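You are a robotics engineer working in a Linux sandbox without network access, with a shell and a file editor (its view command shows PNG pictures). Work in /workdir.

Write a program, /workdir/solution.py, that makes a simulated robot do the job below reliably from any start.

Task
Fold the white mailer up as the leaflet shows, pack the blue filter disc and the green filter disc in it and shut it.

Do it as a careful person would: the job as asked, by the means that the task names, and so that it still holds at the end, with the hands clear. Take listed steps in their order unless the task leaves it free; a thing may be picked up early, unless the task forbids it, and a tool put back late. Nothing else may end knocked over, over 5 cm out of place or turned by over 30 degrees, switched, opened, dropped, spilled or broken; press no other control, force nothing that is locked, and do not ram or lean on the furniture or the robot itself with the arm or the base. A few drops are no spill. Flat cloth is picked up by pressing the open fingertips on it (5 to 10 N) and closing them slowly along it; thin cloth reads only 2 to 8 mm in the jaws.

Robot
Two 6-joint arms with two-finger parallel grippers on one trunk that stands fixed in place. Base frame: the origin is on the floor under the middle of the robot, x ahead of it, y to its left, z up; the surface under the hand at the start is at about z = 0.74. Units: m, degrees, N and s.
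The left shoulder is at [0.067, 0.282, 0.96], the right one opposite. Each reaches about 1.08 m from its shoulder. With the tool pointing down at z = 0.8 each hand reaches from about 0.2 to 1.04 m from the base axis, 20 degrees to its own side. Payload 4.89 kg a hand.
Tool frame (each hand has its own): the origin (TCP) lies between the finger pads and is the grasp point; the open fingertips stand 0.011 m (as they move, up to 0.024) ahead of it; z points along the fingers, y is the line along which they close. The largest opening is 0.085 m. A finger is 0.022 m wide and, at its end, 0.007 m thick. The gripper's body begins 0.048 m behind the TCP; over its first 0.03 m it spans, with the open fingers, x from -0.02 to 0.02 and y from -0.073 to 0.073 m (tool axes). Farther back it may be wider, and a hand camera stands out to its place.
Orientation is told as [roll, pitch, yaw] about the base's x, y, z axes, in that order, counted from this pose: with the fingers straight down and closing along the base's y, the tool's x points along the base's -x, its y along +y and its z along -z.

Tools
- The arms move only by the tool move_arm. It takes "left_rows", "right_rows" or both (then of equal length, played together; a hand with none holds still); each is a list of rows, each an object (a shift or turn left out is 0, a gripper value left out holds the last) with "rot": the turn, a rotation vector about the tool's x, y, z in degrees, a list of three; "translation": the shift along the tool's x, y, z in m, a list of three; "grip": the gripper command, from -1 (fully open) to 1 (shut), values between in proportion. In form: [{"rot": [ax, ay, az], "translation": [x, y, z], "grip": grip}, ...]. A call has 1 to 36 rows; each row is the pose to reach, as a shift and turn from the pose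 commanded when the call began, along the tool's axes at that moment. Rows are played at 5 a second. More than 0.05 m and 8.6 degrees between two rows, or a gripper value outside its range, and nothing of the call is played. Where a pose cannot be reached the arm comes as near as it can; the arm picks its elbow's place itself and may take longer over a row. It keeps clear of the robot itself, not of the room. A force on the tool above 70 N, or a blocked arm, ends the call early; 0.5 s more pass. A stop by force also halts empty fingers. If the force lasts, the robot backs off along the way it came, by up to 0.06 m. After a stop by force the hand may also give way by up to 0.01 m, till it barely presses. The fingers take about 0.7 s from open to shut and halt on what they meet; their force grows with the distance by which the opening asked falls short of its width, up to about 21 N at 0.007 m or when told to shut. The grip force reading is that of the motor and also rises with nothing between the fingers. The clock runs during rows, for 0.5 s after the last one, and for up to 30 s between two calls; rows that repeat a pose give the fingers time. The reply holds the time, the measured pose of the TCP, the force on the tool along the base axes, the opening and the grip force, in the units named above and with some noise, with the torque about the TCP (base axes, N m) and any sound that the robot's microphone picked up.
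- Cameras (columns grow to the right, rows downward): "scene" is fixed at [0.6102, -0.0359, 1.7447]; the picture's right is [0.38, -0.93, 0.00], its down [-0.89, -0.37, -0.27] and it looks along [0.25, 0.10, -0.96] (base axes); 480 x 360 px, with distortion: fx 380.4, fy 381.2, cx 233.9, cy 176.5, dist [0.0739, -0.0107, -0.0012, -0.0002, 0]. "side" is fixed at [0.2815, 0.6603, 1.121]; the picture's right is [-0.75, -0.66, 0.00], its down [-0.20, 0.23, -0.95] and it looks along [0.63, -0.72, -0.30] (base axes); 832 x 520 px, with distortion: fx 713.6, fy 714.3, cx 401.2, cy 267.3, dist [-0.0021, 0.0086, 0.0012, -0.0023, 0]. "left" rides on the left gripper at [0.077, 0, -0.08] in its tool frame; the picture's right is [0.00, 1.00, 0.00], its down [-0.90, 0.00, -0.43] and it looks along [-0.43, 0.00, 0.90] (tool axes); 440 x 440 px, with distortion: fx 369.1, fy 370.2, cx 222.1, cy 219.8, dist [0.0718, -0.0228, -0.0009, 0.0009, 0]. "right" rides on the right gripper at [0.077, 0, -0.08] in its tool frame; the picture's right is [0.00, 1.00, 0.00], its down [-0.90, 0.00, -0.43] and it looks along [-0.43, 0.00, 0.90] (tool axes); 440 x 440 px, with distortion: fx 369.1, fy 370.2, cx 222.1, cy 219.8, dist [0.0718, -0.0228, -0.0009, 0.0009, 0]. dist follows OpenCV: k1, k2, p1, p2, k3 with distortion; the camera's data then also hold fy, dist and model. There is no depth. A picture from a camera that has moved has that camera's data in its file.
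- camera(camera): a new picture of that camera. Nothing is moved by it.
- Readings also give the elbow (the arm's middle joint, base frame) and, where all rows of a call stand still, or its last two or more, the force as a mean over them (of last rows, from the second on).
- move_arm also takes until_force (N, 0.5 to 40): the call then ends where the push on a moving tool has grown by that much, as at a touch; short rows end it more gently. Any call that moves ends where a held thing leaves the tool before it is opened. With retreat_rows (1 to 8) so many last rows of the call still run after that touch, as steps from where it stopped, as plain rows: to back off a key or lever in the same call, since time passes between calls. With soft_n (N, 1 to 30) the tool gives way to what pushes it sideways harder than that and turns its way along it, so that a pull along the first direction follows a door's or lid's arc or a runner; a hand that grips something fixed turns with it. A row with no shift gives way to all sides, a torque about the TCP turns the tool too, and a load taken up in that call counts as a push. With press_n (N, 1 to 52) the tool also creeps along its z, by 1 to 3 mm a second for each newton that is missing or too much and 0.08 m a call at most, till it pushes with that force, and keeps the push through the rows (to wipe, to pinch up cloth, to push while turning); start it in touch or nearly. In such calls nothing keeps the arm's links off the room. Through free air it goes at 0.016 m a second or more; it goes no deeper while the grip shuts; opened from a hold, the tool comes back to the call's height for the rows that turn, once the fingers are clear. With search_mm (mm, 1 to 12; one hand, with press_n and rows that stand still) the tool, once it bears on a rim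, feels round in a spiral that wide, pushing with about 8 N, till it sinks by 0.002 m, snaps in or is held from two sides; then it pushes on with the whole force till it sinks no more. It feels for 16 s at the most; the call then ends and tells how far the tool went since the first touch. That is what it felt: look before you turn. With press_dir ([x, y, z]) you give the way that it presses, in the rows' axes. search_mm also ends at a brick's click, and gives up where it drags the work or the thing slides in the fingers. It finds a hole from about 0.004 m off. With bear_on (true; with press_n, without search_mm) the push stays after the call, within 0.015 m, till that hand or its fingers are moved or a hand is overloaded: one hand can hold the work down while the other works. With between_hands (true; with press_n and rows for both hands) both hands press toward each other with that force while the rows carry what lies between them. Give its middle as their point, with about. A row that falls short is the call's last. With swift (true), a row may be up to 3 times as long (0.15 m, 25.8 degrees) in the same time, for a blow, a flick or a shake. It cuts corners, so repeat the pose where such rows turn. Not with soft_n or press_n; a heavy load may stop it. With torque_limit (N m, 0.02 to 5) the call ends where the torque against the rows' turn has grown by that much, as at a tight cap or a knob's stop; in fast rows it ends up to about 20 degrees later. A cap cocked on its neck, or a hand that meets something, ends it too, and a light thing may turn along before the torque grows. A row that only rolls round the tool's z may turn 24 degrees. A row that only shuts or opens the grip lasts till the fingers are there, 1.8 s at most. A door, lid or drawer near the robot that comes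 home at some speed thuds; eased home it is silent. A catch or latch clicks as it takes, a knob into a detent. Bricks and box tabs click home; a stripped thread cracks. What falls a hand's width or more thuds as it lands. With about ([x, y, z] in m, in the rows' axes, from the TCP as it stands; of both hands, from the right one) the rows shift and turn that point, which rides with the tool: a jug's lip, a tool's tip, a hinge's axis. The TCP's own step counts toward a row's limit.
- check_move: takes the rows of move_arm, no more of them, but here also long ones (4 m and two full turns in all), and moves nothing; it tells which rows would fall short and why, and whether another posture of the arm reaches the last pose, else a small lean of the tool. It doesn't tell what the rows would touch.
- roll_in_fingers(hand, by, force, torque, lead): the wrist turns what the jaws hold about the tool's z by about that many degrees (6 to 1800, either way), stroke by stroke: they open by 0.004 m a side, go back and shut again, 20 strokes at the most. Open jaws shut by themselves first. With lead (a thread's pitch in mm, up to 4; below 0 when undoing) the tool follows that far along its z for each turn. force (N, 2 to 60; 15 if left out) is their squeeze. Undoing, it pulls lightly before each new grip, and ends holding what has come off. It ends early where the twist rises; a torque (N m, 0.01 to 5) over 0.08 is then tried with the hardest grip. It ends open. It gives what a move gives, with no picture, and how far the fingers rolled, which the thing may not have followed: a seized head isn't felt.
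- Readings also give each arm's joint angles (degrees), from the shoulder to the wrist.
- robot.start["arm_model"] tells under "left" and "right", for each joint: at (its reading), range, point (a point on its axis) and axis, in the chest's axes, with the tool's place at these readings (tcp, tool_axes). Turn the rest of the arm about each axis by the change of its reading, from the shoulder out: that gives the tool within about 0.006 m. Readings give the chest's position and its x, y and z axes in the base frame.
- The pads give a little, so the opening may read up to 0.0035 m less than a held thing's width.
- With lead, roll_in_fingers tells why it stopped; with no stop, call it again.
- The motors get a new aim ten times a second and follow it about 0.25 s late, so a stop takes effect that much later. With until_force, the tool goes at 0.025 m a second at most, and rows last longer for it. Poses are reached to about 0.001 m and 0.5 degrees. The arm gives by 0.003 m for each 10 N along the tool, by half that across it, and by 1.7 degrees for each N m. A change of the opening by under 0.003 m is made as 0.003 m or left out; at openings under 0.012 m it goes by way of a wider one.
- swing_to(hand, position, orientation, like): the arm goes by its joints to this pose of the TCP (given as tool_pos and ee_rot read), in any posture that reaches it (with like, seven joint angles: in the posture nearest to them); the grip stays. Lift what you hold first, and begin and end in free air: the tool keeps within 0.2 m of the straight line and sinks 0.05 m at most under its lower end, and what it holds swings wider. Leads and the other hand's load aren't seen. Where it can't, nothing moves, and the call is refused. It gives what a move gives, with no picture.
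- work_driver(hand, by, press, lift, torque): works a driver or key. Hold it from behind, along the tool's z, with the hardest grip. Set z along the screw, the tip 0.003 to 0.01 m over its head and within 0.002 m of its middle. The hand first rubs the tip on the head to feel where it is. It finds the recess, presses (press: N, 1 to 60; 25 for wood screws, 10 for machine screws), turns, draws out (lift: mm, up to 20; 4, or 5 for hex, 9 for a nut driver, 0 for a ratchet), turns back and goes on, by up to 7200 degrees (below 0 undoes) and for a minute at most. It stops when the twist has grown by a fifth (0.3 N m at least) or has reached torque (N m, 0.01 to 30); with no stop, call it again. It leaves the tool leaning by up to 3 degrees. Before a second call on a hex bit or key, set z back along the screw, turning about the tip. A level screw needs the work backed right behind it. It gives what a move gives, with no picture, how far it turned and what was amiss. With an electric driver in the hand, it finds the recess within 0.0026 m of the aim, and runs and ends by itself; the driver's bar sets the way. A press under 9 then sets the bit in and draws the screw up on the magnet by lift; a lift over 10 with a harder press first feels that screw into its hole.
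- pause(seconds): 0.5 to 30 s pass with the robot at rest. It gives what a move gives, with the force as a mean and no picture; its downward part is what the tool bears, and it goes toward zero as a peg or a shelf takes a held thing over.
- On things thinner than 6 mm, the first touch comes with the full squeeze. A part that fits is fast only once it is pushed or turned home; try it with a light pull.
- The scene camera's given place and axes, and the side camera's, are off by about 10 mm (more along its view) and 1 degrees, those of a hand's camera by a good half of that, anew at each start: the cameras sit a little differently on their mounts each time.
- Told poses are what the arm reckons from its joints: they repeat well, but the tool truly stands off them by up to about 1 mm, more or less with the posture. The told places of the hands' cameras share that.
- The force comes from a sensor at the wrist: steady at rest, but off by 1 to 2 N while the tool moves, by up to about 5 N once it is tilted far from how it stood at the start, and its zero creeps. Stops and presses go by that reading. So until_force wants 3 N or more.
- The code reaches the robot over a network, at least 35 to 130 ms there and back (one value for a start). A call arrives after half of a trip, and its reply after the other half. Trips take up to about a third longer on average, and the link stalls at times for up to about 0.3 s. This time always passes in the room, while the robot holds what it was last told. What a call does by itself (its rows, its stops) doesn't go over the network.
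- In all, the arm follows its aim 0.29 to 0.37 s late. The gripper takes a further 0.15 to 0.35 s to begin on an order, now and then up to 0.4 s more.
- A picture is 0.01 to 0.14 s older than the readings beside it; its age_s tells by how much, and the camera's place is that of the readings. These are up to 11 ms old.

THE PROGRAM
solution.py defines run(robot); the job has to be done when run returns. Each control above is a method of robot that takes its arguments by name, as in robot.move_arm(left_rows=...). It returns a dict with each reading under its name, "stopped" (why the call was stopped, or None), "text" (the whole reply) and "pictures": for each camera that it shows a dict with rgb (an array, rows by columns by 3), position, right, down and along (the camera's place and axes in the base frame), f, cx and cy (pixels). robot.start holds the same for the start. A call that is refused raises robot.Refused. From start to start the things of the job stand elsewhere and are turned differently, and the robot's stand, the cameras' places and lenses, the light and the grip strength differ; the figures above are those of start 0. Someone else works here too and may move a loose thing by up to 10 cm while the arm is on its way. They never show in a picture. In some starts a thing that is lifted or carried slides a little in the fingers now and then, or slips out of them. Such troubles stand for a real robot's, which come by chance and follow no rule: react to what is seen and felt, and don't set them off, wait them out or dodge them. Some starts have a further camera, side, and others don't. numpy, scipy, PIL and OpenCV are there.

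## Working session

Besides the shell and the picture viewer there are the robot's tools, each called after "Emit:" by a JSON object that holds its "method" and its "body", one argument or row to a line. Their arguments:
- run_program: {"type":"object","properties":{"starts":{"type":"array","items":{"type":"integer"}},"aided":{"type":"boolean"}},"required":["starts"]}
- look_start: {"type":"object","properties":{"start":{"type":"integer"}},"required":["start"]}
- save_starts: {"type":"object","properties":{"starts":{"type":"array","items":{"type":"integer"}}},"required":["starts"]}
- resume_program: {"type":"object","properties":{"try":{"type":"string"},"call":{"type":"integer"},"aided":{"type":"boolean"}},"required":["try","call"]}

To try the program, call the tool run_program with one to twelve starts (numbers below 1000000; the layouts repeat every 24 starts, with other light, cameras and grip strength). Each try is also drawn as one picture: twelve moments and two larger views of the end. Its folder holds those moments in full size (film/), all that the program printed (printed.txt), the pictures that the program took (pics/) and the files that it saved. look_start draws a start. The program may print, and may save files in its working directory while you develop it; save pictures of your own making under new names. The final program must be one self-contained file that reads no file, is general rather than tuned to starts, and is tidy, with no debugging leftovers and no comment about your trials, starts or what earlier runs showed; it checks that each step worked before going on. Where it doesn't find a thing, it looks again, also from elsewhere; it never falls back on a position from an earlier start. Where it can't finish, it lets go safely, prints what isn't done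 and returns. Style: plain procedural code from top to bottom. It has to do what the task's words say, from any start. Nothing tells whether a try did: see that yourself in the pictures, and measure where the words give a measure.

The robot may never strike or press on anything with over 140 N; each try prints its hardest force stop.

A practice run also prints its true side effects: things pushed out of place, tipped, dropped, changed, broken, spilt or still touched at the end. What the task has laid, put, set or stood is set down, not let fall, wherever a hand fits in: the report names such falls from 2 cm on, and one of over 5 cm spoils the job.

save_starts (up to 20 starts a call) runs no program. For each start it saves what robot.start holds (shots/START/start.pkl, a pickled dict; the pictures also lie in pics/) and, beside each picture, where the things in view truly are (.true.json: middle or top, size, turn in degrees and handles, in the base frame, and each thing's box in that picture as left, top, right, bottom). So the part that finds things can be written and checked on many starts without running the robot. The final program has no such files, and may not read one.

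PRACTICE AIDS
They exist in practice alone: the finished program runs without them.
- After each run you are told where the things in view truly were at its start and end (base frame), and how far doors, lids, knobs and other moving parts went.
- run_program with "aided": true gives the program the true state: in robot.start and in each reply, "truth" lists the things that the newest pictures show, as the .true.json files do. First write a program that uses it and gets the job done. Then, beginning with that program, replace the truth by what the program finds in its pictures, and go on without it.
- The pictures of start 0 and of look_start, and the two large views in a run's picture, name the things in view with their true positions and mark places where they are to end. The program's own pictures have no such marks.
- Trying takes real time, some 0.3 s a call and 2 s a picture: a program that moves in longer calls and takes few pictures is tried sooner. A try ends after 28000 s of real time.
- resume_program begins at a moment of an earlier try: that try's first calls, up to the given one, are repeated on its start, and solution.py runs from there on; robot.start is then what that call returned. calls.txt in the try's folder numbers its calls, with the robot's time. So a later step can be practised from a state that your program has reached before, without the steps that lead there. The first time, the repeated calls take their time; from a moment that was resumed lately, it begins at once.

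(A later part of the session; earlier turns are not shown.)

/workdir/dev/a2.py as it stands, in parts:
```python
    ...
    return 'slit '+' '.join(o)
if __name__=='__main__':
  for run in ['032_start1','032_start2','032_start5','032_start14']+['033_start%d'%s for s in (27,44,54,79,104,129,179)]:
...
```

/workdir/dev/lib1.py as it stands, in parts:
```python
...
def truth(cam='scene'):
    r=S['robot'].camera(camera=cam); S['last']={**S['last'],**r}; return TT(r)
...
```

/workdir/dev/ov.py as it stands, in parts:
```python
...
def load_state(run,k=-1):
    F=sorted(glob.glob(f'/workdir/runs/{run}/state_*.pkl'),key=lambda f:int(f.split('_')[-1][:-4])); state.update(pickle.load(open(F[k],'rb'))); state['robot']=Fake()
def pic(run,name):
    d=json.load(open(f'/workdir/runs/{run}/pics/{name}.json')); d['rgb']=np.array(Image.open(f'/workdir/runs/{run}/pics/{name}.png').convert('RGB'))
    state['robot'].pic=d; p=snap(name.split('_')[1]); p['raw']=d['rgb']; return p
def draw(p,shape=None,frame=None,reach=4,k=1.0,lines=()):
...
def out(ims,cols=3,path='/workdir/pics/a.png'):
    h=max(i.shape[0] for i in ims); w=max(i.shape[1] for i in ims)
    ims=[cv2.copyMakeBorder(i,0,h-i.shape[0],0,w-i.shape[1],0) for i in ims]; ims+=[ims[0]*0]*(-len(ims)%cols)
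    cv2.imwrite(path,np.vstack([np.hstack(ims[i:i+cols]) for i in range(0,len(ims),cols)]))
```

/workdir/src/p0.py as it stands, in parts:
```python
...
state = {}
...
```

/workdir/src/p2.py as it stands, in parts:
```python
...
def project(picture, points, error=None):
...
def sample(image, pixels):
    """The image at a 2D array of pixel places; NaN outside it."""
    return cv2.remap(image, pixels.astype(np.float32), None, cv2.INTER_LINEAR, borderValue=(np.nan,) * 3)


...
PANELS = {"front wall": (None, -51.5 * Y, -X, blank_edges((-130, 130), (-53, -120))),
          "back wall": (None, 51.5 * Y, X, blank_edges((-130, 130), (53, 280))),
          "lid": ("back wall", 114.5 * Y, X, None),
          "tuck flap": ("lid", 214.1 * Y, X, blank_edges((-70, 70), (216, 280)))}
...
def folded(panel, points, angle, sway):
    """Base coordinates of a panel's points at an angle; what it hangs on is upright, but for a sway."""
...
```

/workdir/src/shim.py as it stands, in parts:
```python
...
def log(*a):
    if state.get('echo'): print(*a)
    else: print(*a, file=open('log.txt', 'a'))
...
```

```bash
cd /workdir && cat src/p5.py src/p9.py src/shim.py src/res.py src/build.sh dev/ov.py
```

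```text
# ---------------------------------------------------------------- packing

PACKING_TILT = 20
SECOND_PLACE = np.array([19, 15])


def in_box(x, y, z, swivel, gap=55):
    """A pose in the mailer's frame, the same for either hand, leaning away from the lid."""
    back = max(0, z - 24) * np.tan(np.radians(PACKING_TILT)) * heading(swivel - 90)
    return in_frame(state["frame"], at(x + back[0], y + back[1], z, lean(swivel - 90, PACKING_TILT, swivel - 90), gap))


def fetch_disc(colour):
    """Pick a disc up and take it clear of the lid's wing; gives the hand that holds it, or None."""
    x, y = (find_disc(colour) - state["frame"][:2]) @ turn(Z, state["frame"][2])[:2, :2]
    hand = LEFT if x < 0 else RIGHT
    outward = state["frame"][2] + 90 - 90 * hand
    stand_by(-hand)
    if pick_disc(hand, colour, PACKING_TILT, outward if abs(x) < 215 and y < 180 else 180):
        look(BOX, [-hand])
        stand_by(-hand)
        place, axes = state["aim"][hand]
        aside = place + max(0, 230 - abs(x)) * np.array([*heading(outward), 0])
        if holds_disc(hand) and carry(hand, (aside, axes, None), in_box(hand * 215, 10, 26, 0)):
            return hand
    withdraw(hand)
    stand_by(hand)
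    return None


def pack_disc(colour, x, y, swivel):
    """Set a disc down in the box, where the gripper fits only near the middle; gives the pictures."""
    for _ in range(8):
        hand = fetch_disc(colour)
        if hand:
            way = [in_box(hand * 160, 10, 92, swivel), in_box(x, y, 92, swivel), in_box(x, y, 26, swivel)]
            if carry(hand, *way):
                set_down(hand, in_box(x, y, 10, swivel))
                play({hand: [in_box(x, y, 24, swivel, 61)]})
            withdraw(hand, 80)
        pictures = look(BOX)
        if spot_packed_disc(pictures, colour) is not None:
            return pictures
        note_discs(pictures)
    raise Unfinished("the %s disc could not be packed" % colour)


def push_disc_aside(hand, x, y, farther):
    """Slide a disc over toward the hand's own end of the box, but not under the wing or the flap."""
    axes = lean(-67, 24, -93)
    x, y = min(36 - abs(x), 33), np.clip(y + 21, 8, 25)
    work(hand, at(-60, -30, 130, axes), at(x, y - 30, 90, axes), at(x, y - 7, 30, axes), at(x, y, 12, axes), step=25)
    work(hand, at(-1 - farther, 8, 12, axes), step=5)
    work(hand, at(5, 11, 14, axes), at(5, -22, 100, axes), step=25)


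def pack_first_disc(colour):
    """Pack a disc and move it to one end; gives the side of the box that it leaves free."""
    pictures = pack_disc(colour, -9, 4, 13)
    for farther in (0, 2, 4, 4):
        place = spot_packed_disc(pictures, colour)
        need(place is not None, "the %s disc is no longer in the box" % colour)
        side = LEFT if place[0] < 0 else RIGHT
        if np.linalg.norm(place - SECOND_PLACE * [-side, 1]) > 56.5:
            return -side
        push_disc_aside(side, *place, farther)
        pictures = look(BOX)
    raise Unfinished("there is no room for the second disc")


def pack_second_disc(colour, side):
    pictures = pack_disc(colour, *SECOND_PLACE * [side, 1], -30 * side)
    need(all(spot_packed_disc(pictures, each) is not None for each in HAND_FOR), "a disc has left the box")


# ---------------------------------------------------------------- shutting

def pinch_side_wall(hand):
    """Hold the box by a side wall, from the front so that the lid has room."""
    axes = lean(-90, 45, -90)
    work(hand, at(-170, -90, 140, lean(-90, 30, -90), 36), at(-80, -55, 100, axes, 36))
    work(hand, at(-80, -16, 60, axes, 36), at(-80, 1, 43, axes, 36), step=20)
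    work(hand, *[at(-80, 1, 44, axes)] * 2)
    need(8 < width(hand) < 12, "the box could not be held")
    shift(hand, -3 * Z)


def unpinch_side_wall(hand):
    axes = lean(-90, 45, -90)
    work(hand, at(-80, 1, 44, axes))
    grip(hand, 20)
    work(hand, at(-80, -17, 64, axes, 20), at(-82, -60, 92, axes, 20), at(-190, -90, 140, lean(-90, 30, -90), 20), step=25)


def on_lid(angle, along, out=0):
    """The (y, z) of a point of the lid, which stands upright at angle 0 and is shut at 90."""
    c, s = heading(angle)
    return np.array([51.5 - along * s + out * c, 64.5 + along * c + out * s])


def on_flap(lid, flap, along, out=0):
    return on_lid(lid, 99.6) + on_lid(lid + flap, along, out) - on_lid(0, 0)


def look_at_lid(hand):
    work(hand, at(-170, -40, 235, lean(-150, 35, -150), OPEN))
    return [snap(NAME[hand])]


def crease_wing(hand):
    """Hook a wing round and pinch it flat onto the lid, so that it springs back to square."""
    axes = lean(0, 65, 180)

    def hook(x, y, gap=64, z=116):
        return at(x, y, z, axes, gap, (0, gap / 2, 0))

    work(hand, at(-190, 40, 150, lean(-45, 50, 180), 64), hook(-170, 85, z=140), hook(-112, 80))
    work(hand, hook(-112, 45), hook(-106, 25), hook(-92, 14), hook(-72, 12), hook(-54, 18), hook(-43, 24), step=8)
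    work(hand, hook(-43, 26, 40), hook(-43, 32, 28), hook(-43, 39, 19), *[hook(-43, 45, 11)] * 5)
    work(hand, hook(-43, 34, 30), hook(-46, 22, 50), hook(-60, 14), hook(-80, 12), hook(-140, 12), step=12)
    work(hand, hook(-170, 12, z=135), at(-190, 0, 160, lean(-80, 30, 180), 64))
    return look_at_lid(hand)


def crease_flap(hand):
    """Bend the tuck flap only so far that it will spring against the front wall and hold the lid."""
    def fork(angle, gap, x=-45):
        return at(x, *on_flap(-3, angle, 40) - [0, 0.27 * (x + 45)], lean(0, 75, 180) @ turn(Z, angle), gap)

    work(hand, at(-190, 20, 210, lean(-45, 45, 180), 50), fork(0, 50, -130))
    work(hand, fork(0, 50), step=20)
    work(hand, *[fork(0, 10)] * 2)
    work(hand, *[fork(angle, 10) for angle in range(8, 129, 8)], *[fork(128, 10)] * 3)
    work(hand, *[fork(angle, 10) for angle in range(120, 63, -8)])
    work(hand, *[fork(64, 40)] * 2)
    work(hand, fork(64, 40, -140), step=25)
    return look_at_lid(hand)


def roof(angle):
    """One fingertip on the lid, the other on the flap, which it keeps tucked under."""
    rear, front = on_lid(angle, 59.6, 1.5), on_flap(angle, 118, 29, 1.5)
    tilt = np.degrees(np.arctan2(*(rear - front)[::-1]))
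    return at(-10, *(rear + front) / 2, lean(180, tilt, -90), np.linalg.norm(rear - front))


def behind_lid(angle, along, tilt):
    """The rear fingertip on the lid's outer face."""
    gap = roof(0)[2]
    return at(-10, *on_lid(angle, along, 1.5) - heading(tilt) * gap / 2, lean(180, tilt, -90), gap)


def lower_lid(hand):
    """Lower the lid with the flap tucked under; the other hand lets go once the wings are in."""
    gap = roof(0)[2]
    work(hand, at(-170, 10, 240, lean(-90, 30, 180), gap), at(-110, 50, 240, lean(180, 15, 150), gap),
         behind_lid(-14, 130, -20))
    work(hand, behind_lid(-12, 92, -22), step=15)
    work(hand, behind_lid(-3, 80, -23), behind_lid(8, 68, -23), roof(20), roof(26), step=6)
    unpinch_side_wall(-hand)
    work(hand, *map(roof, range(32, 69, 6)), roof(68), step=4)
    work(hand, behind_lid(72, 64, 5), *[behind_lid(angle, 68, -15) for angle in (76, 82, 88, 92, 92)], step=5)
    shift(hand, 30 * Z, step=8)
    shift(hand, 60 * Z)


def press_lid(hand):
    """Press gently on the front of a lid that stands a little ajar."""
    work(hand, at(-10, -35, 190, lean(180)), at(-10, -35, 120, lean(180)))
    work(hand, at(-10, -35, 64, lean(180)), step=5, until_force=8)
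    withdraw(hand)


def shut_mailer():
    pinch_side_wall(LEFT)
    fold(crease_wing, RIGHT, 66, "right wing")
    unpinch_side_wall(LEFT)
    look(BOX)
    pinch_side_wall(RIGHT)
    fold(crease_flap, LEFT, 36, "tuck flap")
    fold(crease_wing, LEFT, 66, "left wing")
    lower_lid(LEFT)
    if not lid_is_flush(look(BOX)):
        press_lid(LEFT)
        need(lid_is_flush(look(BOX)), "the lid does not lie flush")


# ---------------------------------------------------------------- the job

def let_go(hand):
    """Set down what a hand carries, open it and take it up out of the way."""
    state["aim"][hand] = measured(hand)
    if holds_disc(hand) and reading(hand, "grasp_force") > 5:
        shift(hand, (TABLE + 15 - measured(hand)[0][2]) * Z, step=5, until_force=5)
    grip(hand, width(hand) + 10, 3)
    withdraw(hand, 60)
    play({hand: [raised(hand, 240)]})


def begin(robot):
    state.update(robot=robot, reply=robot.start, clicked=False, disc={},
                 white={camera: np.array([185.0, 178.0, 166.0]) for camera in CAMERAS})
    state["aim"] = {hand: measured(hand) for hand in NAME}


def run(robot):
    to_do = ["fold up the mailer", "pack the blue disc", "pack the green disc", "shut the mailer"]
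    begin(robot)
    try:
        survey()
        feel_edge()
        fold_walls()
        roll_side_walls()
        to_do.pop(0)
        free_side = pack_first_disc("blue")
        to_do.pop(0)
        pack_second_disc("green", free_side)
        to_do.pop(0)
        shut_mailer()
        to_do.pop(0)
        stand_by(*NAME)
        print("The mailer is folded, packed and shut.")
    except (Unfinished, robot.Refused) as trouble:
        print("Stopped: %s. Not done: %s." % (trouble, ", ".join(to_do) or "taking the hands away"))
        for hand in NAME:
            try:
                let_go(hand)
            except (Unfinished, robot.Refused):
                print("The %s hand could not be taken fully away." % NAME[hand])


# ======== development shim ========
import sys as _sys, time as _time, pickle as _pickle, traceback as _tb
np.set_printoptions(precision=1, suppress=True, linewidth=220)
_T = {}; _A = {}
def log(*a):
    if state.get('echo'): print(*a)
    else: print(*a, file=open('log.txt', 'a'))
def _inM(p):
    f = state.get('frame', np.zeros(3)); return turn(Z, f[2]).T @ (np.array(p) - [f[0], f[1], TABLE])
def _take(r):
    T = {t['name'].replace('white mailer ', '').replace('white ', ''): t for t in r.get('truth', [])}
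    if T: _T.clear(); _T.update(T)
    return T
def _true_frame():
    m = _T.get('mailer')
    if not m: return None
    A = [(0, 0)]; B = [m['centre'][:2]]; a = np.radians(m['yaw'])
    for n, v in {'left outer wall': (-83.2, 0), 'right outer wall': (83.2, 0), 'front wall': (0, -51.5), 'back wall': (0, 51.5)}.items():
        if n in _T: A.append(v); B.append(_T[n]['pivot'][:2])
    for s, n in ((-1, 'left'), (1, 'right')):
        if n + ' wall top' in _T and abs(_T.get(n + ' outer wall', {'now': 9})['now']) < 3:
            A.append((146.3 * s, 0)); B.append(_T[n + ' wall top']['pivot'][:2])
            if n + ' inner wall' in _T: A.append((153 * s, 0)); B.append(_T[n + ' inner wall']['pivot'][:2])
    A = np.array(A, float); B = np.array(B) * 1000
    if len(A) > 3:
        a0 = A - A.mean(0); b0 = B - B.mean(0); a = np.arctan2((a0[:, 0] * b0[:, 1] - a0[:, 1] * b0[:, 0]).sum(), (a0 * b0).sum())
    return np.array([*(B - A @ turn(Z, np.degrees(a))[:2, :2].T).mean(0), np.degrees(a)])
def _status(full=False):
    f = _true_frame(); s = ''
    if f is not None and 'frame' in state:
        v = np.array([*_inM([*f[:2], 0])[:2], wrap(f[2] - state['frame'][2]), _T['mailer']['tilt']])
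        if full or np.abs(v - _A.get(0, 0)).max() > 0.9: s = 'off %.1f %.1f %.1f t%d' % tuple(v); _A[0] = v
    for n, t in sorted(_T.items()):
        if 'now' in t and (full and abs(t['now']) > 1.5 or abs(t['now'] - _A.get(n, 0)) > 1.9):
            s += ' %s=%.0f' % (''.join(w[0] for w in n.split()).upper(), t['now']); _A[n] = t['now']
    for c in ('blue', 'green'):
        t = _T.get(c + ' filter disc')
        if t:
            p = np.round(np.array(t['centre']) * 1000)
            if full or np.abs(p - state.get('_' + c, 0)).max() > 1.5: s += ' %s:%d,%d,%d t%s' % (c, *(turn(Z, f[2]).T @ (p - [*f[:2], TABLE]) if f is not None and np.linalg.norm(p[:2] - f[:2]) < 120 else p - TABLE * Z), t.get('tilt')); state['_' + c] = p
    return s
def _caller():
    f = _sys._getframe(2)
    while f.f_code.co_name in ('play', 'work', 'shift', 'grip', 'bear_down', 'snap', '<listcomp>', '<dictcomp>', '<lambda>', 'move_arm', 'camera'): f = f.f_back
    return '%s:%d' % (f.f_code.co_name, f.f_lineno)
def mark(tag):
    log('==', tag, state.get('frame'), 'edge', state.get('edge'), _status(True))
    _pickle.dump({k: v for k, v in state.items() if k not in ('robot', 'reply')}, open('state_%d.pkl' % state['robot'].n, 'wb'))
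class _Spy:
    def __init__(s, r): s.r = r; s.start = r.start; s.Refused = r.Refused; s.n = 0; _take(r.start)
    def camera(s, camera):
        r = s.r.camera(camera=camera); s.n += 1; _take(r); return r
    def __getattr__(s, k): return getattr(s.r, k)
    def move_arm(s, **k):
        r = s.r.move_arm(**k); s.n += 1; _take(r); state['reply'] = r; out = []
        for h in NAME:
            if NAME[h] + '_rows' in k:
                p, R = measured(h); w = width(h); p = _inM(p + R[:, 2] * (np.sqrt(57.5 ** 2 - (w / 2 - 5.7) ** 2) - 33))
                out.append('%s[%.0f %.0f %.0f] F[%.0f %.0f %.0f] w%.1f' % (NAME[h][0].upper(), *p, *(turn(Z, state.get('frame', [0, 0, 0])[2]).T @ force(h)), w))
        extra = [l[:110] for l in r['text'].split('\n') if l and not l.startswith(('time', 'left_', 'right_', 'chest', 'left joints', 'right joints', 'stops so'))]
        hits = getattr(s.r, 'hits', None) if state.get('echo') else None
        log('%d %s t%.0f' % (s.n, _caller(), r['time']), *out, '|', _status(), extra or '', {'/'.join(k): float(v) for k, v in hits.items()} if hits else '')
        if state.get('echo'): s.r.hits = {}; s.r.snap(_caller())
        return r
_fit, _begin, _run, _spot = fit, begin, run, spot_disc
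def fit(pictures, shape, frame, *a, **k):
    t = _time.time(); r = _fit(pictures, shape, frame, *a, **k)
    if shape is not DISC:
        f = _true_frame(); e = '' if f is None else 'err %.1f %.1f %.2f' % (*(r[0] - f)[:2], wrap(r[0][2] - f[2]))
        log('   fit', _caller(), r[0], r[1], '%.2f' % r[2], e, '%.1fs' % (_time.time() - t), *([v for v in state['mount'].values()] if k.get('calibrate') else []))
    return r
def spot_disc(picture, colour):
    r = _spot(picture, colour); t = _T.get(colour + ' filter disc')
    log('   disc', colour, picture['camera'], r, 'err', None if r is None or not t else r - 1000 * np.array(t['centre'][:2])); return r
def begin(robot): _begin(_Spy(robot))
def _marked(name):
    f = globals()[name]
    def g(*a, **k):
        r = f(*a, **k); mark(name + ' ' + ' '.join(getattr(x, '__name__', str(x)) for x in a)); return r
    globals()[name] = g
for _n in ('fold', 'lay_blank', 'roll_side_walls', 'pack_first_disc', 'pack_second_disc', 'shut_mailer'): _marked(_n)
_bend, _flush, _packed, _need, _let = bend, lid_is_flush, spot_packed_disc, need, let_go
def bend(pictures, panel):
    angles = np.arange(-45, 121, 3); r = _bend(pictures, panel)
    s = np.array([max(np.mean([edge_strength(p, panel, a, w) for p in pictures]) for w in (range(-8, 9, 4) if PANELS[panel][0] else [0])) for a in angles]) * 250
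    far = np.where(abs(angles - r) > 25, s, 0)
    log('   bend', panel, r, '%.0f/%.0f@%d' % (s.max(), far.max(), angles[far.argmax()])); return r
def lid_is_flush(pictures):
    r = _flush(pictures); log('   flush', r); return r
def spot_packed_disc(pictures, colour):
    r = _packed(pictures, colour); log('   packed', colour, r); return r
def let_go(hand):
    if hand == LEFT: log(_tb.format_exc())
    _let(hand)
def run(robot):
    try: _run(robot)
    except Exception: log(_tb.format_exc()); print(_tb.format_exc()[-400:])
def resume(robot, path):
    begin(robot); aim = state['aim']; state.update(_pickle.load(open('/workdir/runs/' + path, 'rb'))); state['aim'] = aim
def run(robot):
    resume(robot, '033_start129/state_190.pkl')
    try:
        s = pack_first_disc("blue"); pack_second_disc("green", s)
        for h in NAME: P = look_at_lid(h); bend(P, NAME[h] + ' wing'); bend(P, 'tuck flap'); work(h, LOOKING)
        shut_mailer(); stand_by(*NAME)
    except Exception: log(_tb.format_exc()); print(_tb.format_exc()[-400:])
#!/bin/bash
cd /workdir/src
if [ "$1" = final ]; then cat p[0-9].py > ../solution.py; else cat p[0-9].py shim.py $@ > ../solution.py; fi
python -m py_compile ../solution.py
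"""overlay helpers on run pictures"""
import glob,json,pickle,sys
for f in sorted(glob.glob('/workdir/src/p[0-9].py')): exec(open(f).read())
from PIL import Image
np.set_printoptions(precision=1,suppress=True,linewidth=200)
class Fake:
    def camera(s,camera): return {'pictures':{camera:s.pic}}
def load_state(run,k=-1):
    F=sorted(glob.glob(f'/workdir/runs/{run}/state_*.pkl'),key=lambda f:int(f.split('_')[-1][:-4])); state.update(pickle.load(open(F[k],'rb'))); state['robot']=Fake()
def pic(run,name):
    d=json.load(open(f'/workdir/runs/{run}/pics/{name}.json')); d['rgb']=np.array(Image.open(f'/workdir/runs/{run}/pics/{name}.png').convert('RGB'))
    state['robot'].pic=d; p=snap(name.split('_')[1]); p['raw']=d['rgb']; return p
def draw(p,shape=None,frame=None,reach=4,k=1.0,lines=()):
    im=cv2.resize(p['raw'][...,::-1],None,fx=k,fy=k,interpolation=cv2.INTER_CUBIC).copy()
    def P(q): return tuple(np.int32((q+.5)*k-.5))
    if shape is not None:
        pts,pix,ac=find_outline(p,shape,frame,reach)
        for z in (0,shape['height']):
            for q in project(p,to_base(shape['points']+z*Z,frame)): cv2.circle(im,P(q),0,(255,0,0),-1)
        for q in pix: cv2.circle(im,P(q),1,(0,0,255),-1)
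    for L in lines:
        for q in project(p,L): cv2.circle(im,P(q),0,(0,255,0),-1)
    return im
def out(ims,cols=3,path='/workdir/pics/a.png'):
    h=max(i.shape[0] for i in ims); w=max(i.shape[1] for i in ims)
    ims=[cv2.copyMakeBorder(i,0,h-i.shape[0],0,w-i.shape[1],0) for i in ims]; ims+=[ims[0]*0]*(-len(ims)%cols)
    cv2.imwrite(path,np.vstack([np.hstack(ims[i:i+cols]) for i in range(0,len(ims),cols)]))
```

```bash
cd /workdir && cat > dev/b1.py <<'E'
exec(open('/workdir/dev/ov.py').read())
import re
ims=[]
for run in ['035_start256','035_start357','035_start383']:
    L=open(f'runs/{run}/log.txt').read().split('\n')
    i=[k for k,l in enumerate(L) if 'bend right wing' in l][0]
    print(L[i-2]);print(L[i-1]);print(L[i])
    n=int(L[i-1].split()[0])+1
    F=sorted(glob.glob(f'runs/{run}/state_*.pkl'),key=lambda f:int(f.split('_')[-1][:-4]))
    k=max(j for j,f in enumerate(F) if int(f.split('_')[-1][:-4])<n-1)
    load_state(run,k)
    print(sorted(glob.glob(f'runs/{run}/pics/*_right.png'))[-5:],n)
    p=pic(run,'%03d_right'%n)
    e=PANELS['right wing'][3]['points']
    ims.append(draw(p,k=1.4,lines=[folded('right wing',e,a,0) for a in (45,96)]))
out(ims)
E
python dev/b1.py
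```

```text
265 crease_wing:1118 t494 R[189 0 160] F[0 -0 1] w64.0 |   
266 look_at_lid:1103 t497 R[171 -40 235] F[-0 -1 -0] w84.8 |   
   bend right wing 45 83/69@93
['runs/035_start256/pics/276_right.png', 'runs/035_start256/pics/295_right.png', 'runs/035_start256/pics/308_right.png', 'runs/035_start256/pics/316_right.png', 'runs/035_start256/pics/324_right.png'] 267Traceback (most recent call last):
  File "/workdir/dev/b1.py", line 13, in <module>
    p=pic(run,'%03d_right'%n)
  File "<string>", line 11, in pic
FileNotFoundError: [Errno 2] No such file or directory: '/workdir/runs/035_start256/pics/267_right.json'
```

```bash
cd /workdir && ls runs/035_start256/pics | tail -30; grep -n camera runs/035_start256/calls.txt | tail -5; tail -3 runs/035_start256/calls.txt; cat dev/a3.py | head -30
```

```text
240_left.json
240_left.png
242_left.json
242_left.png
249_right.json
249_right.png
261_left.json
261_left.png
262_right.json
262_right.png
268_left.json
268_left.png
269_right.json
269_right.png
274_right.json
274_right.png
276_right.json
276_right.png
282_left.json
282_left.png
294_left.json
294_left.png
295_right.json
295_right.png
308_right.json
308_right.png
316_right.json
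316_right.png
324_right.json
324_right.png
254:254 465.4 s camera
255:255 465.5 s camera
267:267 497.1 s camera
274:274 517.9 s camera
281:281 538.6 s camera
285 544.6 s move_arm
286 546.0 s move_arm
287 546.9 s move_arm
exec(open('/workdir/dev/a1.py').read().split("if __name__")[0])
def slit(P):
    o=[]
    for p,s in zip(P,(1,-1)):
        x,y=np.meshgrid(np.arange(60,82,.5)*s,np.arange(-40,-5,3))
        g=sample(p['rgb'],project(p,to_base(np.stack([x,y,0*x+65],-1),state['frame'])))[...,1]
        o.append('%.2f@%.0f'%(np.median(g.min(1)/np.minimum(g[:,0],g[:,-1])),np.median(60+.5*g.argmin(1))))
    return 'slit '+' '.join(o)
def disc_in_box(pictures, colour):
    floor = np.stack(np.meshgrid(np.arange(-80, 81), np.arange(-55, 56), [21.0], indexing="ij"), -1)[:, :, 0]
    radius = np.hypot(*np.mgrid[-33:34, -33:34])
    rim, ring = (radius > 23) & (radius < 27.5), (radius > 29) & (radius < 33)
    mask = sum(np.float32(colours(p, to_base(floor, state["frame"]))[colour]) for p in pictures) / len(pictures)
    score = cv2.filter2D(mask, -1, np.float32(rim / rim.sum() - ring / ring.sum()), borderType=cv2.BORDER_CONSTANT)
    cell = np.unravel_index(score.argmax(), score.shape)
    return floor[cell][:2], round(float(score[cell]),2), round(float(mask.sum()))
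for run in ['032_start1','032_start2','032_start5','032_start14']+['033_start%d'%s for s in (27,44,54,79,104,129,179)]:
    load_state(run); K=looks(run); o=[]
    P,state['frame']=K[7]; f=state['frame']
    for p in P:
        r=fit([p],BOX,f); o.append('%s %d %.1f'%(r[0]-f,r[1],r[2]))
    o.append(disc_in_box(P,'green')[1:])
    P,state['frame']=K[8]; o+= [disc_in_box(P,c) for c in ('blue','green')]
    o.append([l for l in open(f'/workdir/runs/{run}/log.txt') if l.startswith('== 8')][0].split('blue')[1].strip())
    for k in (9,10):
        P,state['frame']=K[k]; o.append(slit(P))
    o.append(disc_in_box(P,'blue')[1:])
    print(run[9:],*[str(x).replace('array','') for x in o])
```

```bash
cd /workdir && cat >> dev/ov.py <<'E'

def picname(run,n):
    C=[int(l.split()[0]) for l in open(f'/workdir/runs/{run}/calls.txt') if l.strip().endswith('camera')]
    P=sorted(f.split('/')[-1][:-4] for f in glob.glob(f'/workdir/runs/{run}/pics/*.png') if not f.split('/')[-1].startswith('000'))
    assert len(C)==len(P),(len(C),len(P))
    return P[C.index(n)]
def bends(run):
    """(panel, true-ish line, pictures) for each bend check of a run; sets the state on the way"""
    L=open(f'/workdir/runs/{run}/log.txt').read().split('\n')
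    C=[int(l.split()[0]) for l in open(f'/workdir/runs/{run}/calls.txt') if l.strip().endswith('camera')]
    load_state(run,0); frame=None; last=0; truth={}
    import re
    for l in L:
        if l[:1].isdigit():
            last=int(l.split()[0]); who=l.split()[1]
        for a,b in re.findall(r' ([A-Z]+)=(-?\d+)',l): truth[a]=int(b)
        m=re.match(r'   fit look:\d+ \[([^\]]*)\]',l) or re.match(r'== .*\[([^\]]*)\] edge',l)
        if m: frame=np.array(m.group(1).split(),float)
        if l.startswith('   bend'):
            panel=' '.join(l.split()[1:-2])
            ns=[last+1] if who.startswith('look_at_lid') else [last-2,last-1]
            if who.startswith('look_at_lid') and last+2 in C: ns.append(last+2)
            state['frame']=frame
            yield panel,dict(truth),[pic(run,picname(run,n)) for n in ns],l
E
cat > dev/b1.py <<'E'
exec(open('/workdir/dev/ov.py').read())
ims=[]
for run in ['035_start256','035_start357','035_start383']:
    for panel,T,P,l in bends(run):
        if panel=='right wing':
            print(l,T)
            e=PANELS['right wing'][3]['points']
            ims.append(draw(P[0],k=1.4,lines=[folded('right wing',e,a,0) for a in (45,96)])); break
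out(ims)
E
python dev/b1.py
```

```text
   bend right wing 45 83/69@93 {'LOW': 90, 'RFE': 89, 'BW': 89, 'L': -2, 'TF': 3, 'FW': 90, 'LBE': 90, 'RBE': 89, 'LFE': 89, 'RIW': 85, 'ROW': 90, 'RWT': 94, 'LIW': 85, 'LWT': 94, 'RLW': 90}
   bend right wing 42 80/79@90 {'RFE': 89, 'BW': 89, 'L': -1, 'TF': 3, 'FW': 90, 'LBE': 90, 'RBE': 90, 'LFE': 89, 'RIW': 85, 'ROW': 90, 'RWT': 94, 'LIW': 85, 'LOW': 90, 'LWT': 94, 'RLW': 90}
   bend right wing 90 64/61@36 {'LFE': 89, 'BW': 88, 'L': -1, 'TF': 3, 'FW': 90, 'LBE': 88, 'RBE': 89, 'RFE': 89, 'RIW': 85, 'ROW': 90, 'RWT': 94, 'LIW': 85, 'LOW': 90, 'LWT': 94, 'RLW': 88}
```

View /workdir/pics/a.png

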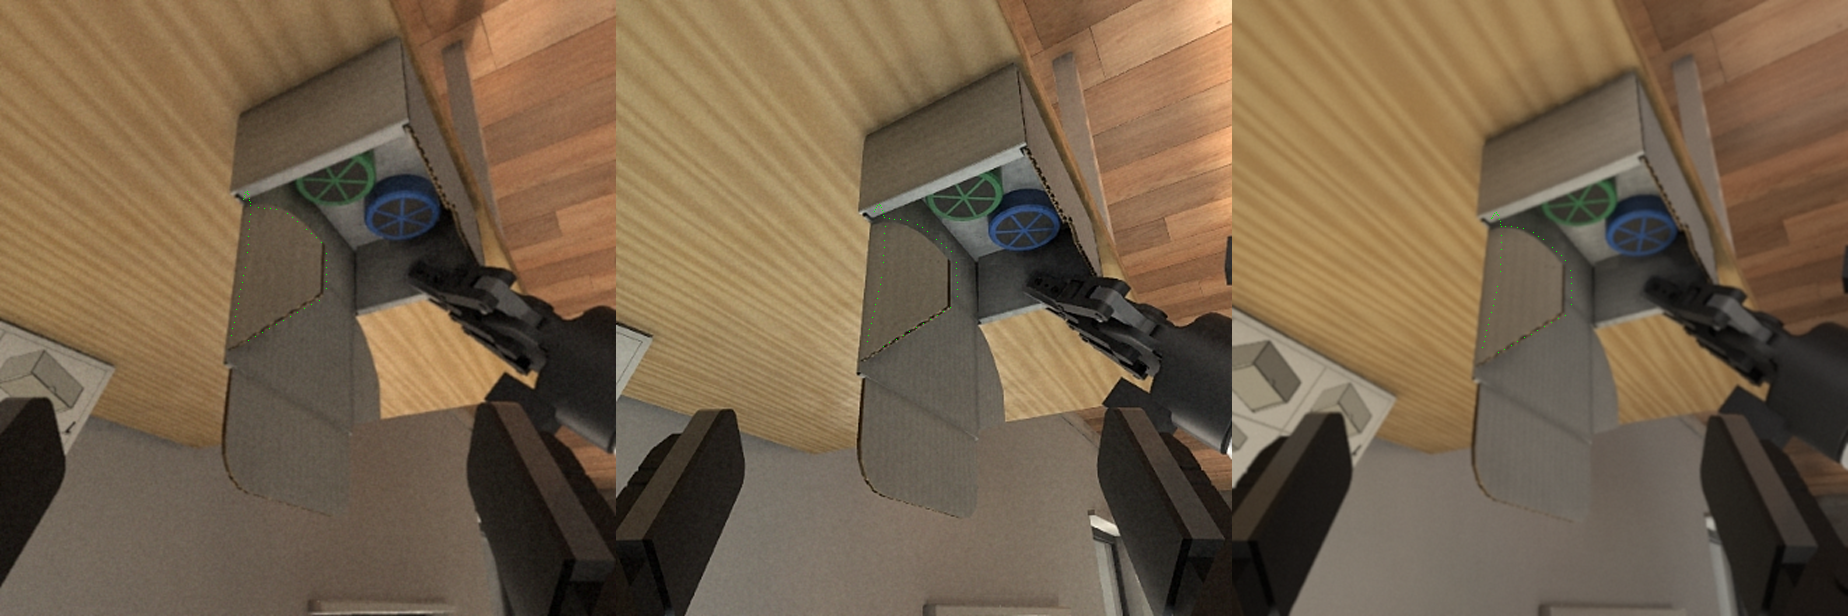

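```bash
cd /workdir && cat > dev/b2.py <<'E'
exec(open('/workdir/dev/ov.py').read())
def es(picture, panel, angle, sway):
    edges = PANELS[panel][3]
    pairs = np.stack([edges["points"], edges["points"] + np.cross(Z, edges["normals"])])
    pixels, ahead = project(picture, folded(panel, pairs, angle, sway))
    across = (ahead - pixels) @ [[0, -1], [1, 0]]
    lengths = np.linalg.norm(across, axis=1) + 1e-9
    lines = np.log(sample(picture["rgb"], pixels[:, None] + np.arange(-3, 4)[:, None] * (across / lengths[:, None])[:, None]))
    c=np.nan_to_num(np.minimum(abs(lines[:, 2:] - lines[:, :-2]).max((1, 2)), 0.4))
    return c.mean(), (c*lengths).mean(), ((c-0.1)*lengths).mean()
angles=np.arange(-45,121,3)
def rep(P,panel):
    S=np.array([np.max([np.mean([es(p,panel,a,w) for p in P],0) for w in (range(-8,9,4) if PANELS[panel][0] else [0])],0) for a in angles])*250
    o=[]
    for s in S.T:
        r=angles[s.argmax()]; far=np.where(abs(angles-r)>25,s,0); o.append('%4d %.2f@%-4d'%(r,far.max()/s.max(),angles[far.argmax()]))
    return ' | '.join(o)
if __name__=='__main__':
  rows={}
  for d in sorted(glob.glob('runs/035_*')):
    run=d.split('/')[1]
    for i,(panel,T,P,l) in enumerate(bends(run)):
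        rows.setdefault((panel if i>1 else 'raise '+panel),[]).append(run[9:]+' '+rep(P,panel))
  for k,v in rows.items():
    print(k); print('\n'.join('   '+x for x in v))
E
python dev/b2.py; ls runs | tail -12
```

```text
raise back wall
   205   33 0.57@-15  |   33 0.50@-15  |   33 0.19@-15 
   231   36 0.52@-18  |   36 0.44@-18  |   36 0.00@12  
   256   36 0.56@102  |   36 0.46@-12  |   36 0.00@12  
   281   36 0.52@-27  |   36 0.42@-18  |   36 0.00@12  
   306   36 0.53@-30  |   36 0.45@87   |   36 0.00@12  
   331   36 0.53@102  |   36 0.41@-15  |   36 0.00@12  
   357   36 0.51@-30  |   36 0.37@78   |   36 0.01@-30 
   383   36 0.53@-27  |   36 0.42@-18  |   36 0.05@-18 
raise front wall
   205   39 0.53@-6   |   39 0.48@-6   |   39 0.31@-6  
   231   39 0.55@-6   |   42 0.50@-6   |   42 0.32@-6  
   256   36 0.59@-9   |   36 0.55@-9   |   36 0.40@-9  
   281   39 0.53@-6   |   39 0.48@-6   |   39 0.31@-9  
   306   39 0.56@-6   |   39 0.52@-6   |   39 0.34@-6  
   331   42 0.55@-6   |   42 0.50@-6   |   42 0.32@-9  
   357   39 0.55@-6   |   39 0.50@-9   |   39 0.34@-9  
   383   39 0.53@-9   |   39 0.48@-9   |   39 0.31@-9  
back wall
   205   93 0.53@-39  |   93 0.29@-36  |   93 0.00@69  
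   231  102 0.50@-36  |  102 0.51@75   |  102 -0.00@78  
   256   90 0.64@-45  |   90 0.38@-27  |   90 0.00@66  
   281   90 0.54@-42  |   90 0.31@-39  |   90 0.00@66  
   306   90 0.59@-39  |   90 0.37@30   |   90 0.00@66  
   331   90 0.50@-45  |   90 0.26@-45  |   90 0.00@66  
   357  102 0.66@-33  |   90 0.59@33   |  102 -0.00@78  
   383  102 0.53@-27  |   90 0.34@-24  |   90 0.00@66  
front wall
   205   93 0.31@63   |   93 0.31@60   |   93 0.00@69  
   231   93 0.40@63   |   93 0.37@63   |   93 0.00@69  
   256   90 0.41@63   |   90 0.41@63   |   90 0.01@63  
   281   90 0.38@63   |   90 0.37@60   |   90 0.00@66  
   306   93 0.36@63   |   93 0.36@60   |   93 0.00@69  
   331   90 0.41@63   |   90 0.40@57   |   90 0.00@66  
   357   87 0.40@60   |   87 0.40@57   |   87 0.00@63  
   383   87 0.43@60   |   87 0.42@60   |   87 0.00@63  
left front ear
   205   93 0.46@0    |   90 0.41@6    |   90 0.23@6   
   231   96 0.61@0    |   96 0.47@0    |   96 0.29@0   
   256   93 0.54@-3   |   93 0.42@-3   |   93 0.29@0   
   281   90 0.48@0    |   90 0.35@0    |   90 0.15@0   
   306   90 0.63@0    |   90 0.43@0    |   90 0.28@0   
   331   90 0.43@0    |   90 0.34@27   |   90 0.11@0   
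   357   90 0.54@0    |   90 0.40@0    |   90 0.26@0   
   383   93 0.66@0    |   90 0.51@-3   |   90 0.36@-3  
left back ear
   205   90 0.57@3    |   90 0.43@3    |   90 0.29@3   
   231   90 0.55@3    |   90 0.48@3    |   90 0.34@3   
   256   87 0.44@0    |   87 0.39@15   |   87 0.25@9   
   281   87 0.61@3    |   87 0.45@3    |   87 0.30@3   
   306   87 0.49@3    |   87 0.41@12   |   87 0.24@3   
   331   90 0.45@0    |   90 0.42@18   |   90 0.23@18  
   357   90 0.49@3    |   90 0.40@3    |   90 0.26@3   
   383   90 0.54@3    |   90 0.43@3    |   90 0.27@3   
right front ear
   205   93 0.59@0    |   90 0.43@0    |   90 0.27@0   
   231   90 0.55@0    |   90 0.36@0    |   90 0.15@0   
   256   96 0.40@-3   |   96 0.33@6    |   96 0.11@6   
   281   93 0.57@0    |   93 0.39@0    |   93 0.20@0   
   306   90 0.73@0    |   90 0.47@0    |   90 0.32@0   
   331   87 0.65@0    |   87 0.43@0    |   84 0.28@0   
   357   93 0.38@120  |   96 0.33@27   |   96 0.08@27  
   383   90 0.38@63   |   87 0.33@60   |   87 0.05@-3  
right back ear
   205   90 0.56@0    |   90 0.45@12   |   90 0.30@0   
   231   87 0.51@0    |   84 0.40@18   |   84 0.21@0   
   256   90 0.59@3    |   90 0.47@3    |   90 0.35@3   
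   281   93 0.58@0    |   93 0.47@3    |   93 0.33@3   
   306   87 0.50@-18  |   87 0.38@3    |   87 0.18@3   
   331   87 0.53@3    |   87 0.45@3    |   87 0.32@3   
   357   87 0.54@3    |   87 0.45@3    |   87 0.30@3   
   383   87 0.53@3    |   87 0.45@18   |   87 0.27@3   
right wing
   205   96 0.60@39   |   96 0.47@39   |   96 0.38@39  
   231   90 0.44@60   |   90 0.41@117  |   90 0.19@117 
   256   45 0.83@93   |   93 0.88@39   |   93 0.96@39  
   256   39 0.77@99   |   99 0.97@39   |   39 0.89@99  
   256   45 0.65@99   |   39 0.89@99   |   39 0.70@99  
   281   93 0.68@120  |   96 0.53@36   |   96 0.46@36  
   306   87 0.70@39   |   87 0.56@39   |   87 0.49@39  
   331   90 0.51@39   |   90 0.46@117  |   90 0.26@39  
   357   39 0.99@90   |   90 0.83@42   |   90 0.87@42  
   357   36 0.92@99   |   99 0.87@36   |   99 0.94@36  
   357   39 0.89@99   |   99 0.87@39   |   99 0.95@39  
   383   90 0.96@36   |   93 0.76@36   |   93 0.78@36  
tuck flap
   205   63 0.40@117  |   54 0.49@81   |   54 0.32@81  
   231   63 0.47@117  |   57 0.45@84   |   57 0.26@84  
   281   63 0.37@117  |   54 0.46@81   |   54 0.29@81  
   306   66 0.59@39   |   57 0.51@114  |   57 0.31@114 
   331   63 0.48@114  |   54 0.47@81   |   63 0.23@114 
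   383   63 0.52@114  |   54 0.51@114  |   54 0.30@84  
left wing
   205   93 0.94@42   |   93 0.80@42   |   93 0.83@42  
   231   93 0.88@36   |   96 0.81@36   |   93 0.86@36  
   281   90 0.51@117  |   90 0.50@117  |   90 0.31@117 
   306   90 0.64@120  |   93 0.63@120  |   93 0.49@120 
   331   93 0.80@39   |   93 0.70@39   |   93 0.69@39  
   383   90 0.79@42   |   93 0.71@42   |   93 0.70@42  
033_start44
033_start54
033_start79
034_start129
035_start205
035_start231
035_start256
035_start281
035_start306
035_start331
035_start357
035_start383
```

```bash
cd /workdir && python - <<'E'
s=open('dev/b2.py').read()
s=s.replace("    return c.mean(), (c*lengths).mean(), ((c-0.1)*lengths).mean()","""    area=abs(np.cross(pixels-pixels[0],ahead-pixels).sum())/2
    _,crease,axis,_=PANELS[panel]
    a,b=project(picture,folded(panel,np.array([crease,crease+axis]),angle,sway))
    d=abs(np.cross(pixels-a,(b-a)/np.linalg.norm(b-a)))
    return (c*lengths*(d>8)).mean(), (c*lengths*np.minimum(d/25,1)).mean(), (c*lengths*np.minimum(d/50,1)).mean()""")
s=s.replace("print(k); print('\\n'.join('   '+x for x in v))","""print(k); print('\\n'.join('   '+x for x in (v if 'wing' in k or 'flap' in k or k=='back wall' else v[:2])))""")
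open('dev/b2.py','w').write(s)
E
python -W ignore dev/b2.py; python -W ignore - <<'E'
__name__='x'
exec(open('/workdir/dev/b2.py').read())
run='034_start129'
print(open(f'runs/{run}/calls.txt').read()[-100:])
import subprocess
print(subprocess.getoutput(f"grep -n -B1 bend runs/{run}/log.txt; ls runs/{run}/pics | grep png | tr '\\n' ' '; grep camera runs/{run}/calls.txt | cut -d' ' -f1 | tr '\\n' ' '"))
E
```

```text
raise back wall
   205   33 0.50@-15  |   33 0.50@-15  |   33 0.50@-15 
   231   36 0.44@-18  |   36 0.44@-18  |   36 0.43@-18 
raise front wall
   205   39 0.47@-6   |   39 0.48@-6   |   39 0.50@-6  
   231   42 0.50@-6   |   39 0.50@-6   |   39 0.52@-6  
back wall
   205   93 0.31@-36  |   93 0.33@-36  |   93 0.39@-36 
   231   93 0.44@-33  |   93 0.50@-33  |   93 0.63@-33 
   256   90 0.40@-27  |   90 0.43@-27  |   90 0.47@-27 
   281   90 0.32@39   |   90 0.35@39   |   90 0.39@39  
   306   90 0.39@30   |   90 0.42@30   |   90 0.48@30  
   331   90 0.26@-36  |   90 0.28@-36  |   90 0.30@-21 
   357   90 0.64@33   |   90 0.71@33   |   78 0.80@33  
   383   90 0.36@-24  |   90 0.38@-24  |   90 0.42@-24 
front wall
   205   90 0.69@60   |   60 0.96@90   |   57 0.80@-45 
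   231   90 0.55@63   |   90 0.97@63   |   60 0.81@-45 
left front ear
   205   90 0.26@12   |   93 0.28@66   |   93 0.27@66  
   231   93 0.29@6    |   96 0.29@69   |   93 0.26@120 
left back ear
   205   87 0.34@15   |   90 0.28@18   |   90 0.24@63  
   231   87 0.30@6    |   90 0.25@18   |   90 0.22@63  
right front ear
   205   90 0.27@117  |   90 0.28@117  |   93 0.31@66  
   231   90 0.27@63   |   90 0.26@63   |   90 0.25@117 
right back ear
   205   90 0.30@63   |   90 0.30@63   |   90 0.30@63  
   231   84 0.31@6    |   87 0.29@60   |   87 0.27@60  
right wing
   205   96 0.44@69   |   96 0.40@69   |   96 0.39@69  
   231   90 0.41@117  |   90 0.42@117  |   90 0.43@120 
   256   93 0.36@120  |   93 0.37@120  |   96 0.28@-15 
   256   99 0.39@72   |   99 0.33@72   |   99 0.29@-39 
   256   99 0.44@69   |   99 0.36@66   |   99 0.32@-18 
   281   96 0.41@69   |   96 0.39@69   |   96 0.37@69  
   306   87 0.49@114  |   87 0.51@114  |   87 0.53@120 
   331   90 0.46@117  |   90 0.47@117  |   90 0.48@117 
   357   90 0.51@120  |   90 0.53@120  |   93 0.56@120 
   357   99 0.44@72   |   99 0.39@72   |   99 0.36@72  
   357   99 0.42@72   |   99 0.38@72   |   99 0.35@72  
   383   93 0.55@120  |   93 0.55@120  |   93 0.54@120 
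tuck flap
   205   39 0.87@117  |  117 0.64@-24  |  117 0.57@-24 
   231   75 0.94@117  |  117 0.55@75   |  114 0.45@-24 
   281   39 0.95@117  |  117 0.78@-39  |  117 0.75@-39 
   306   75 0.99@114  |  114 0.70@-45  |  114 0.72@-45 
   331  114 0.94@39   |  114 0.49@-45  |  114 0.50@-45 
   383  114 0.78@39   |  114 0.47@-45  |  114 0.49@-45 
left wing
   205   93 0.57@120  |   93 0.58@120  |   93 0.60@120 
   231   96 0.41@69   |   96 0.37@69   |   96 0.37@69  
   281   90 0.50@117  |   90 0.51@117  |   90 0.53@117 
   306   93 0.63@120  |   93 0.64@120  |   93 0.67@120 
   331   93 0.54@120  |   93 0.56@120  |   93 0.59@120 
   383   93 0.61@120  |   93 0.63@120  |   93 0.65@120 
01 575.0 s move_arm
302 575.1 s camera
303 575.2 s camera
304 577.2 s move_arm
305 580.3 s move_arm

61-56 look_at_lid:1103 t449 L[-170 -40 236] F[-1 -0 0] w85.2 |   
62:   bend left wing 6 69/45@72
63:   bend tuck flap 0 47/37@-30
--
65-59 look_at_lid:1103 t453 R[170 -40 235] F[-0 1 -1] w85.2 |   
66:   bend right wing -3 74/48@69
67:   bend tuck flap 0 50/38@-33
--
78-71 look_at_lid:1103 t484 R[169 -41 234] F[-1 0 -1] w85.2 |   
79:   bend right wing 90 95/48@39
--
98-91 look_at_lid:1103 t524 L[-170 -40 235] F[-1 0 0] w84.8 |   
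99:   bend tuck flap 54 99/49@114
--
106-98 look_at_lid:1103 t545 L[-170 -40 235] F[-1 -1 -1] w85.2 |   
107:   bend left wing 93 97/64@120
231_left.png 233_left.png 239_right.png 252_left.png 253_right.png 259_left.png 260_right.png 265_right.png 267_right.png 273_left.png 285_left.png 286_right.png 289_left.png 292_right.png 306_right.png 311_left.png 312_right.png 327_left.png 335_left.png 349_left.png 350_right.png 1 3 4 6 7 9 10 12 13 15 24 26 39 40 41 44 45 46 59 60 71 72 87 88 102 103 117 118 132 133 188 189 193 195 201 212 213 219 220 224 226 232 243 244 247 250 262 267 268 282 289 302 303 
```

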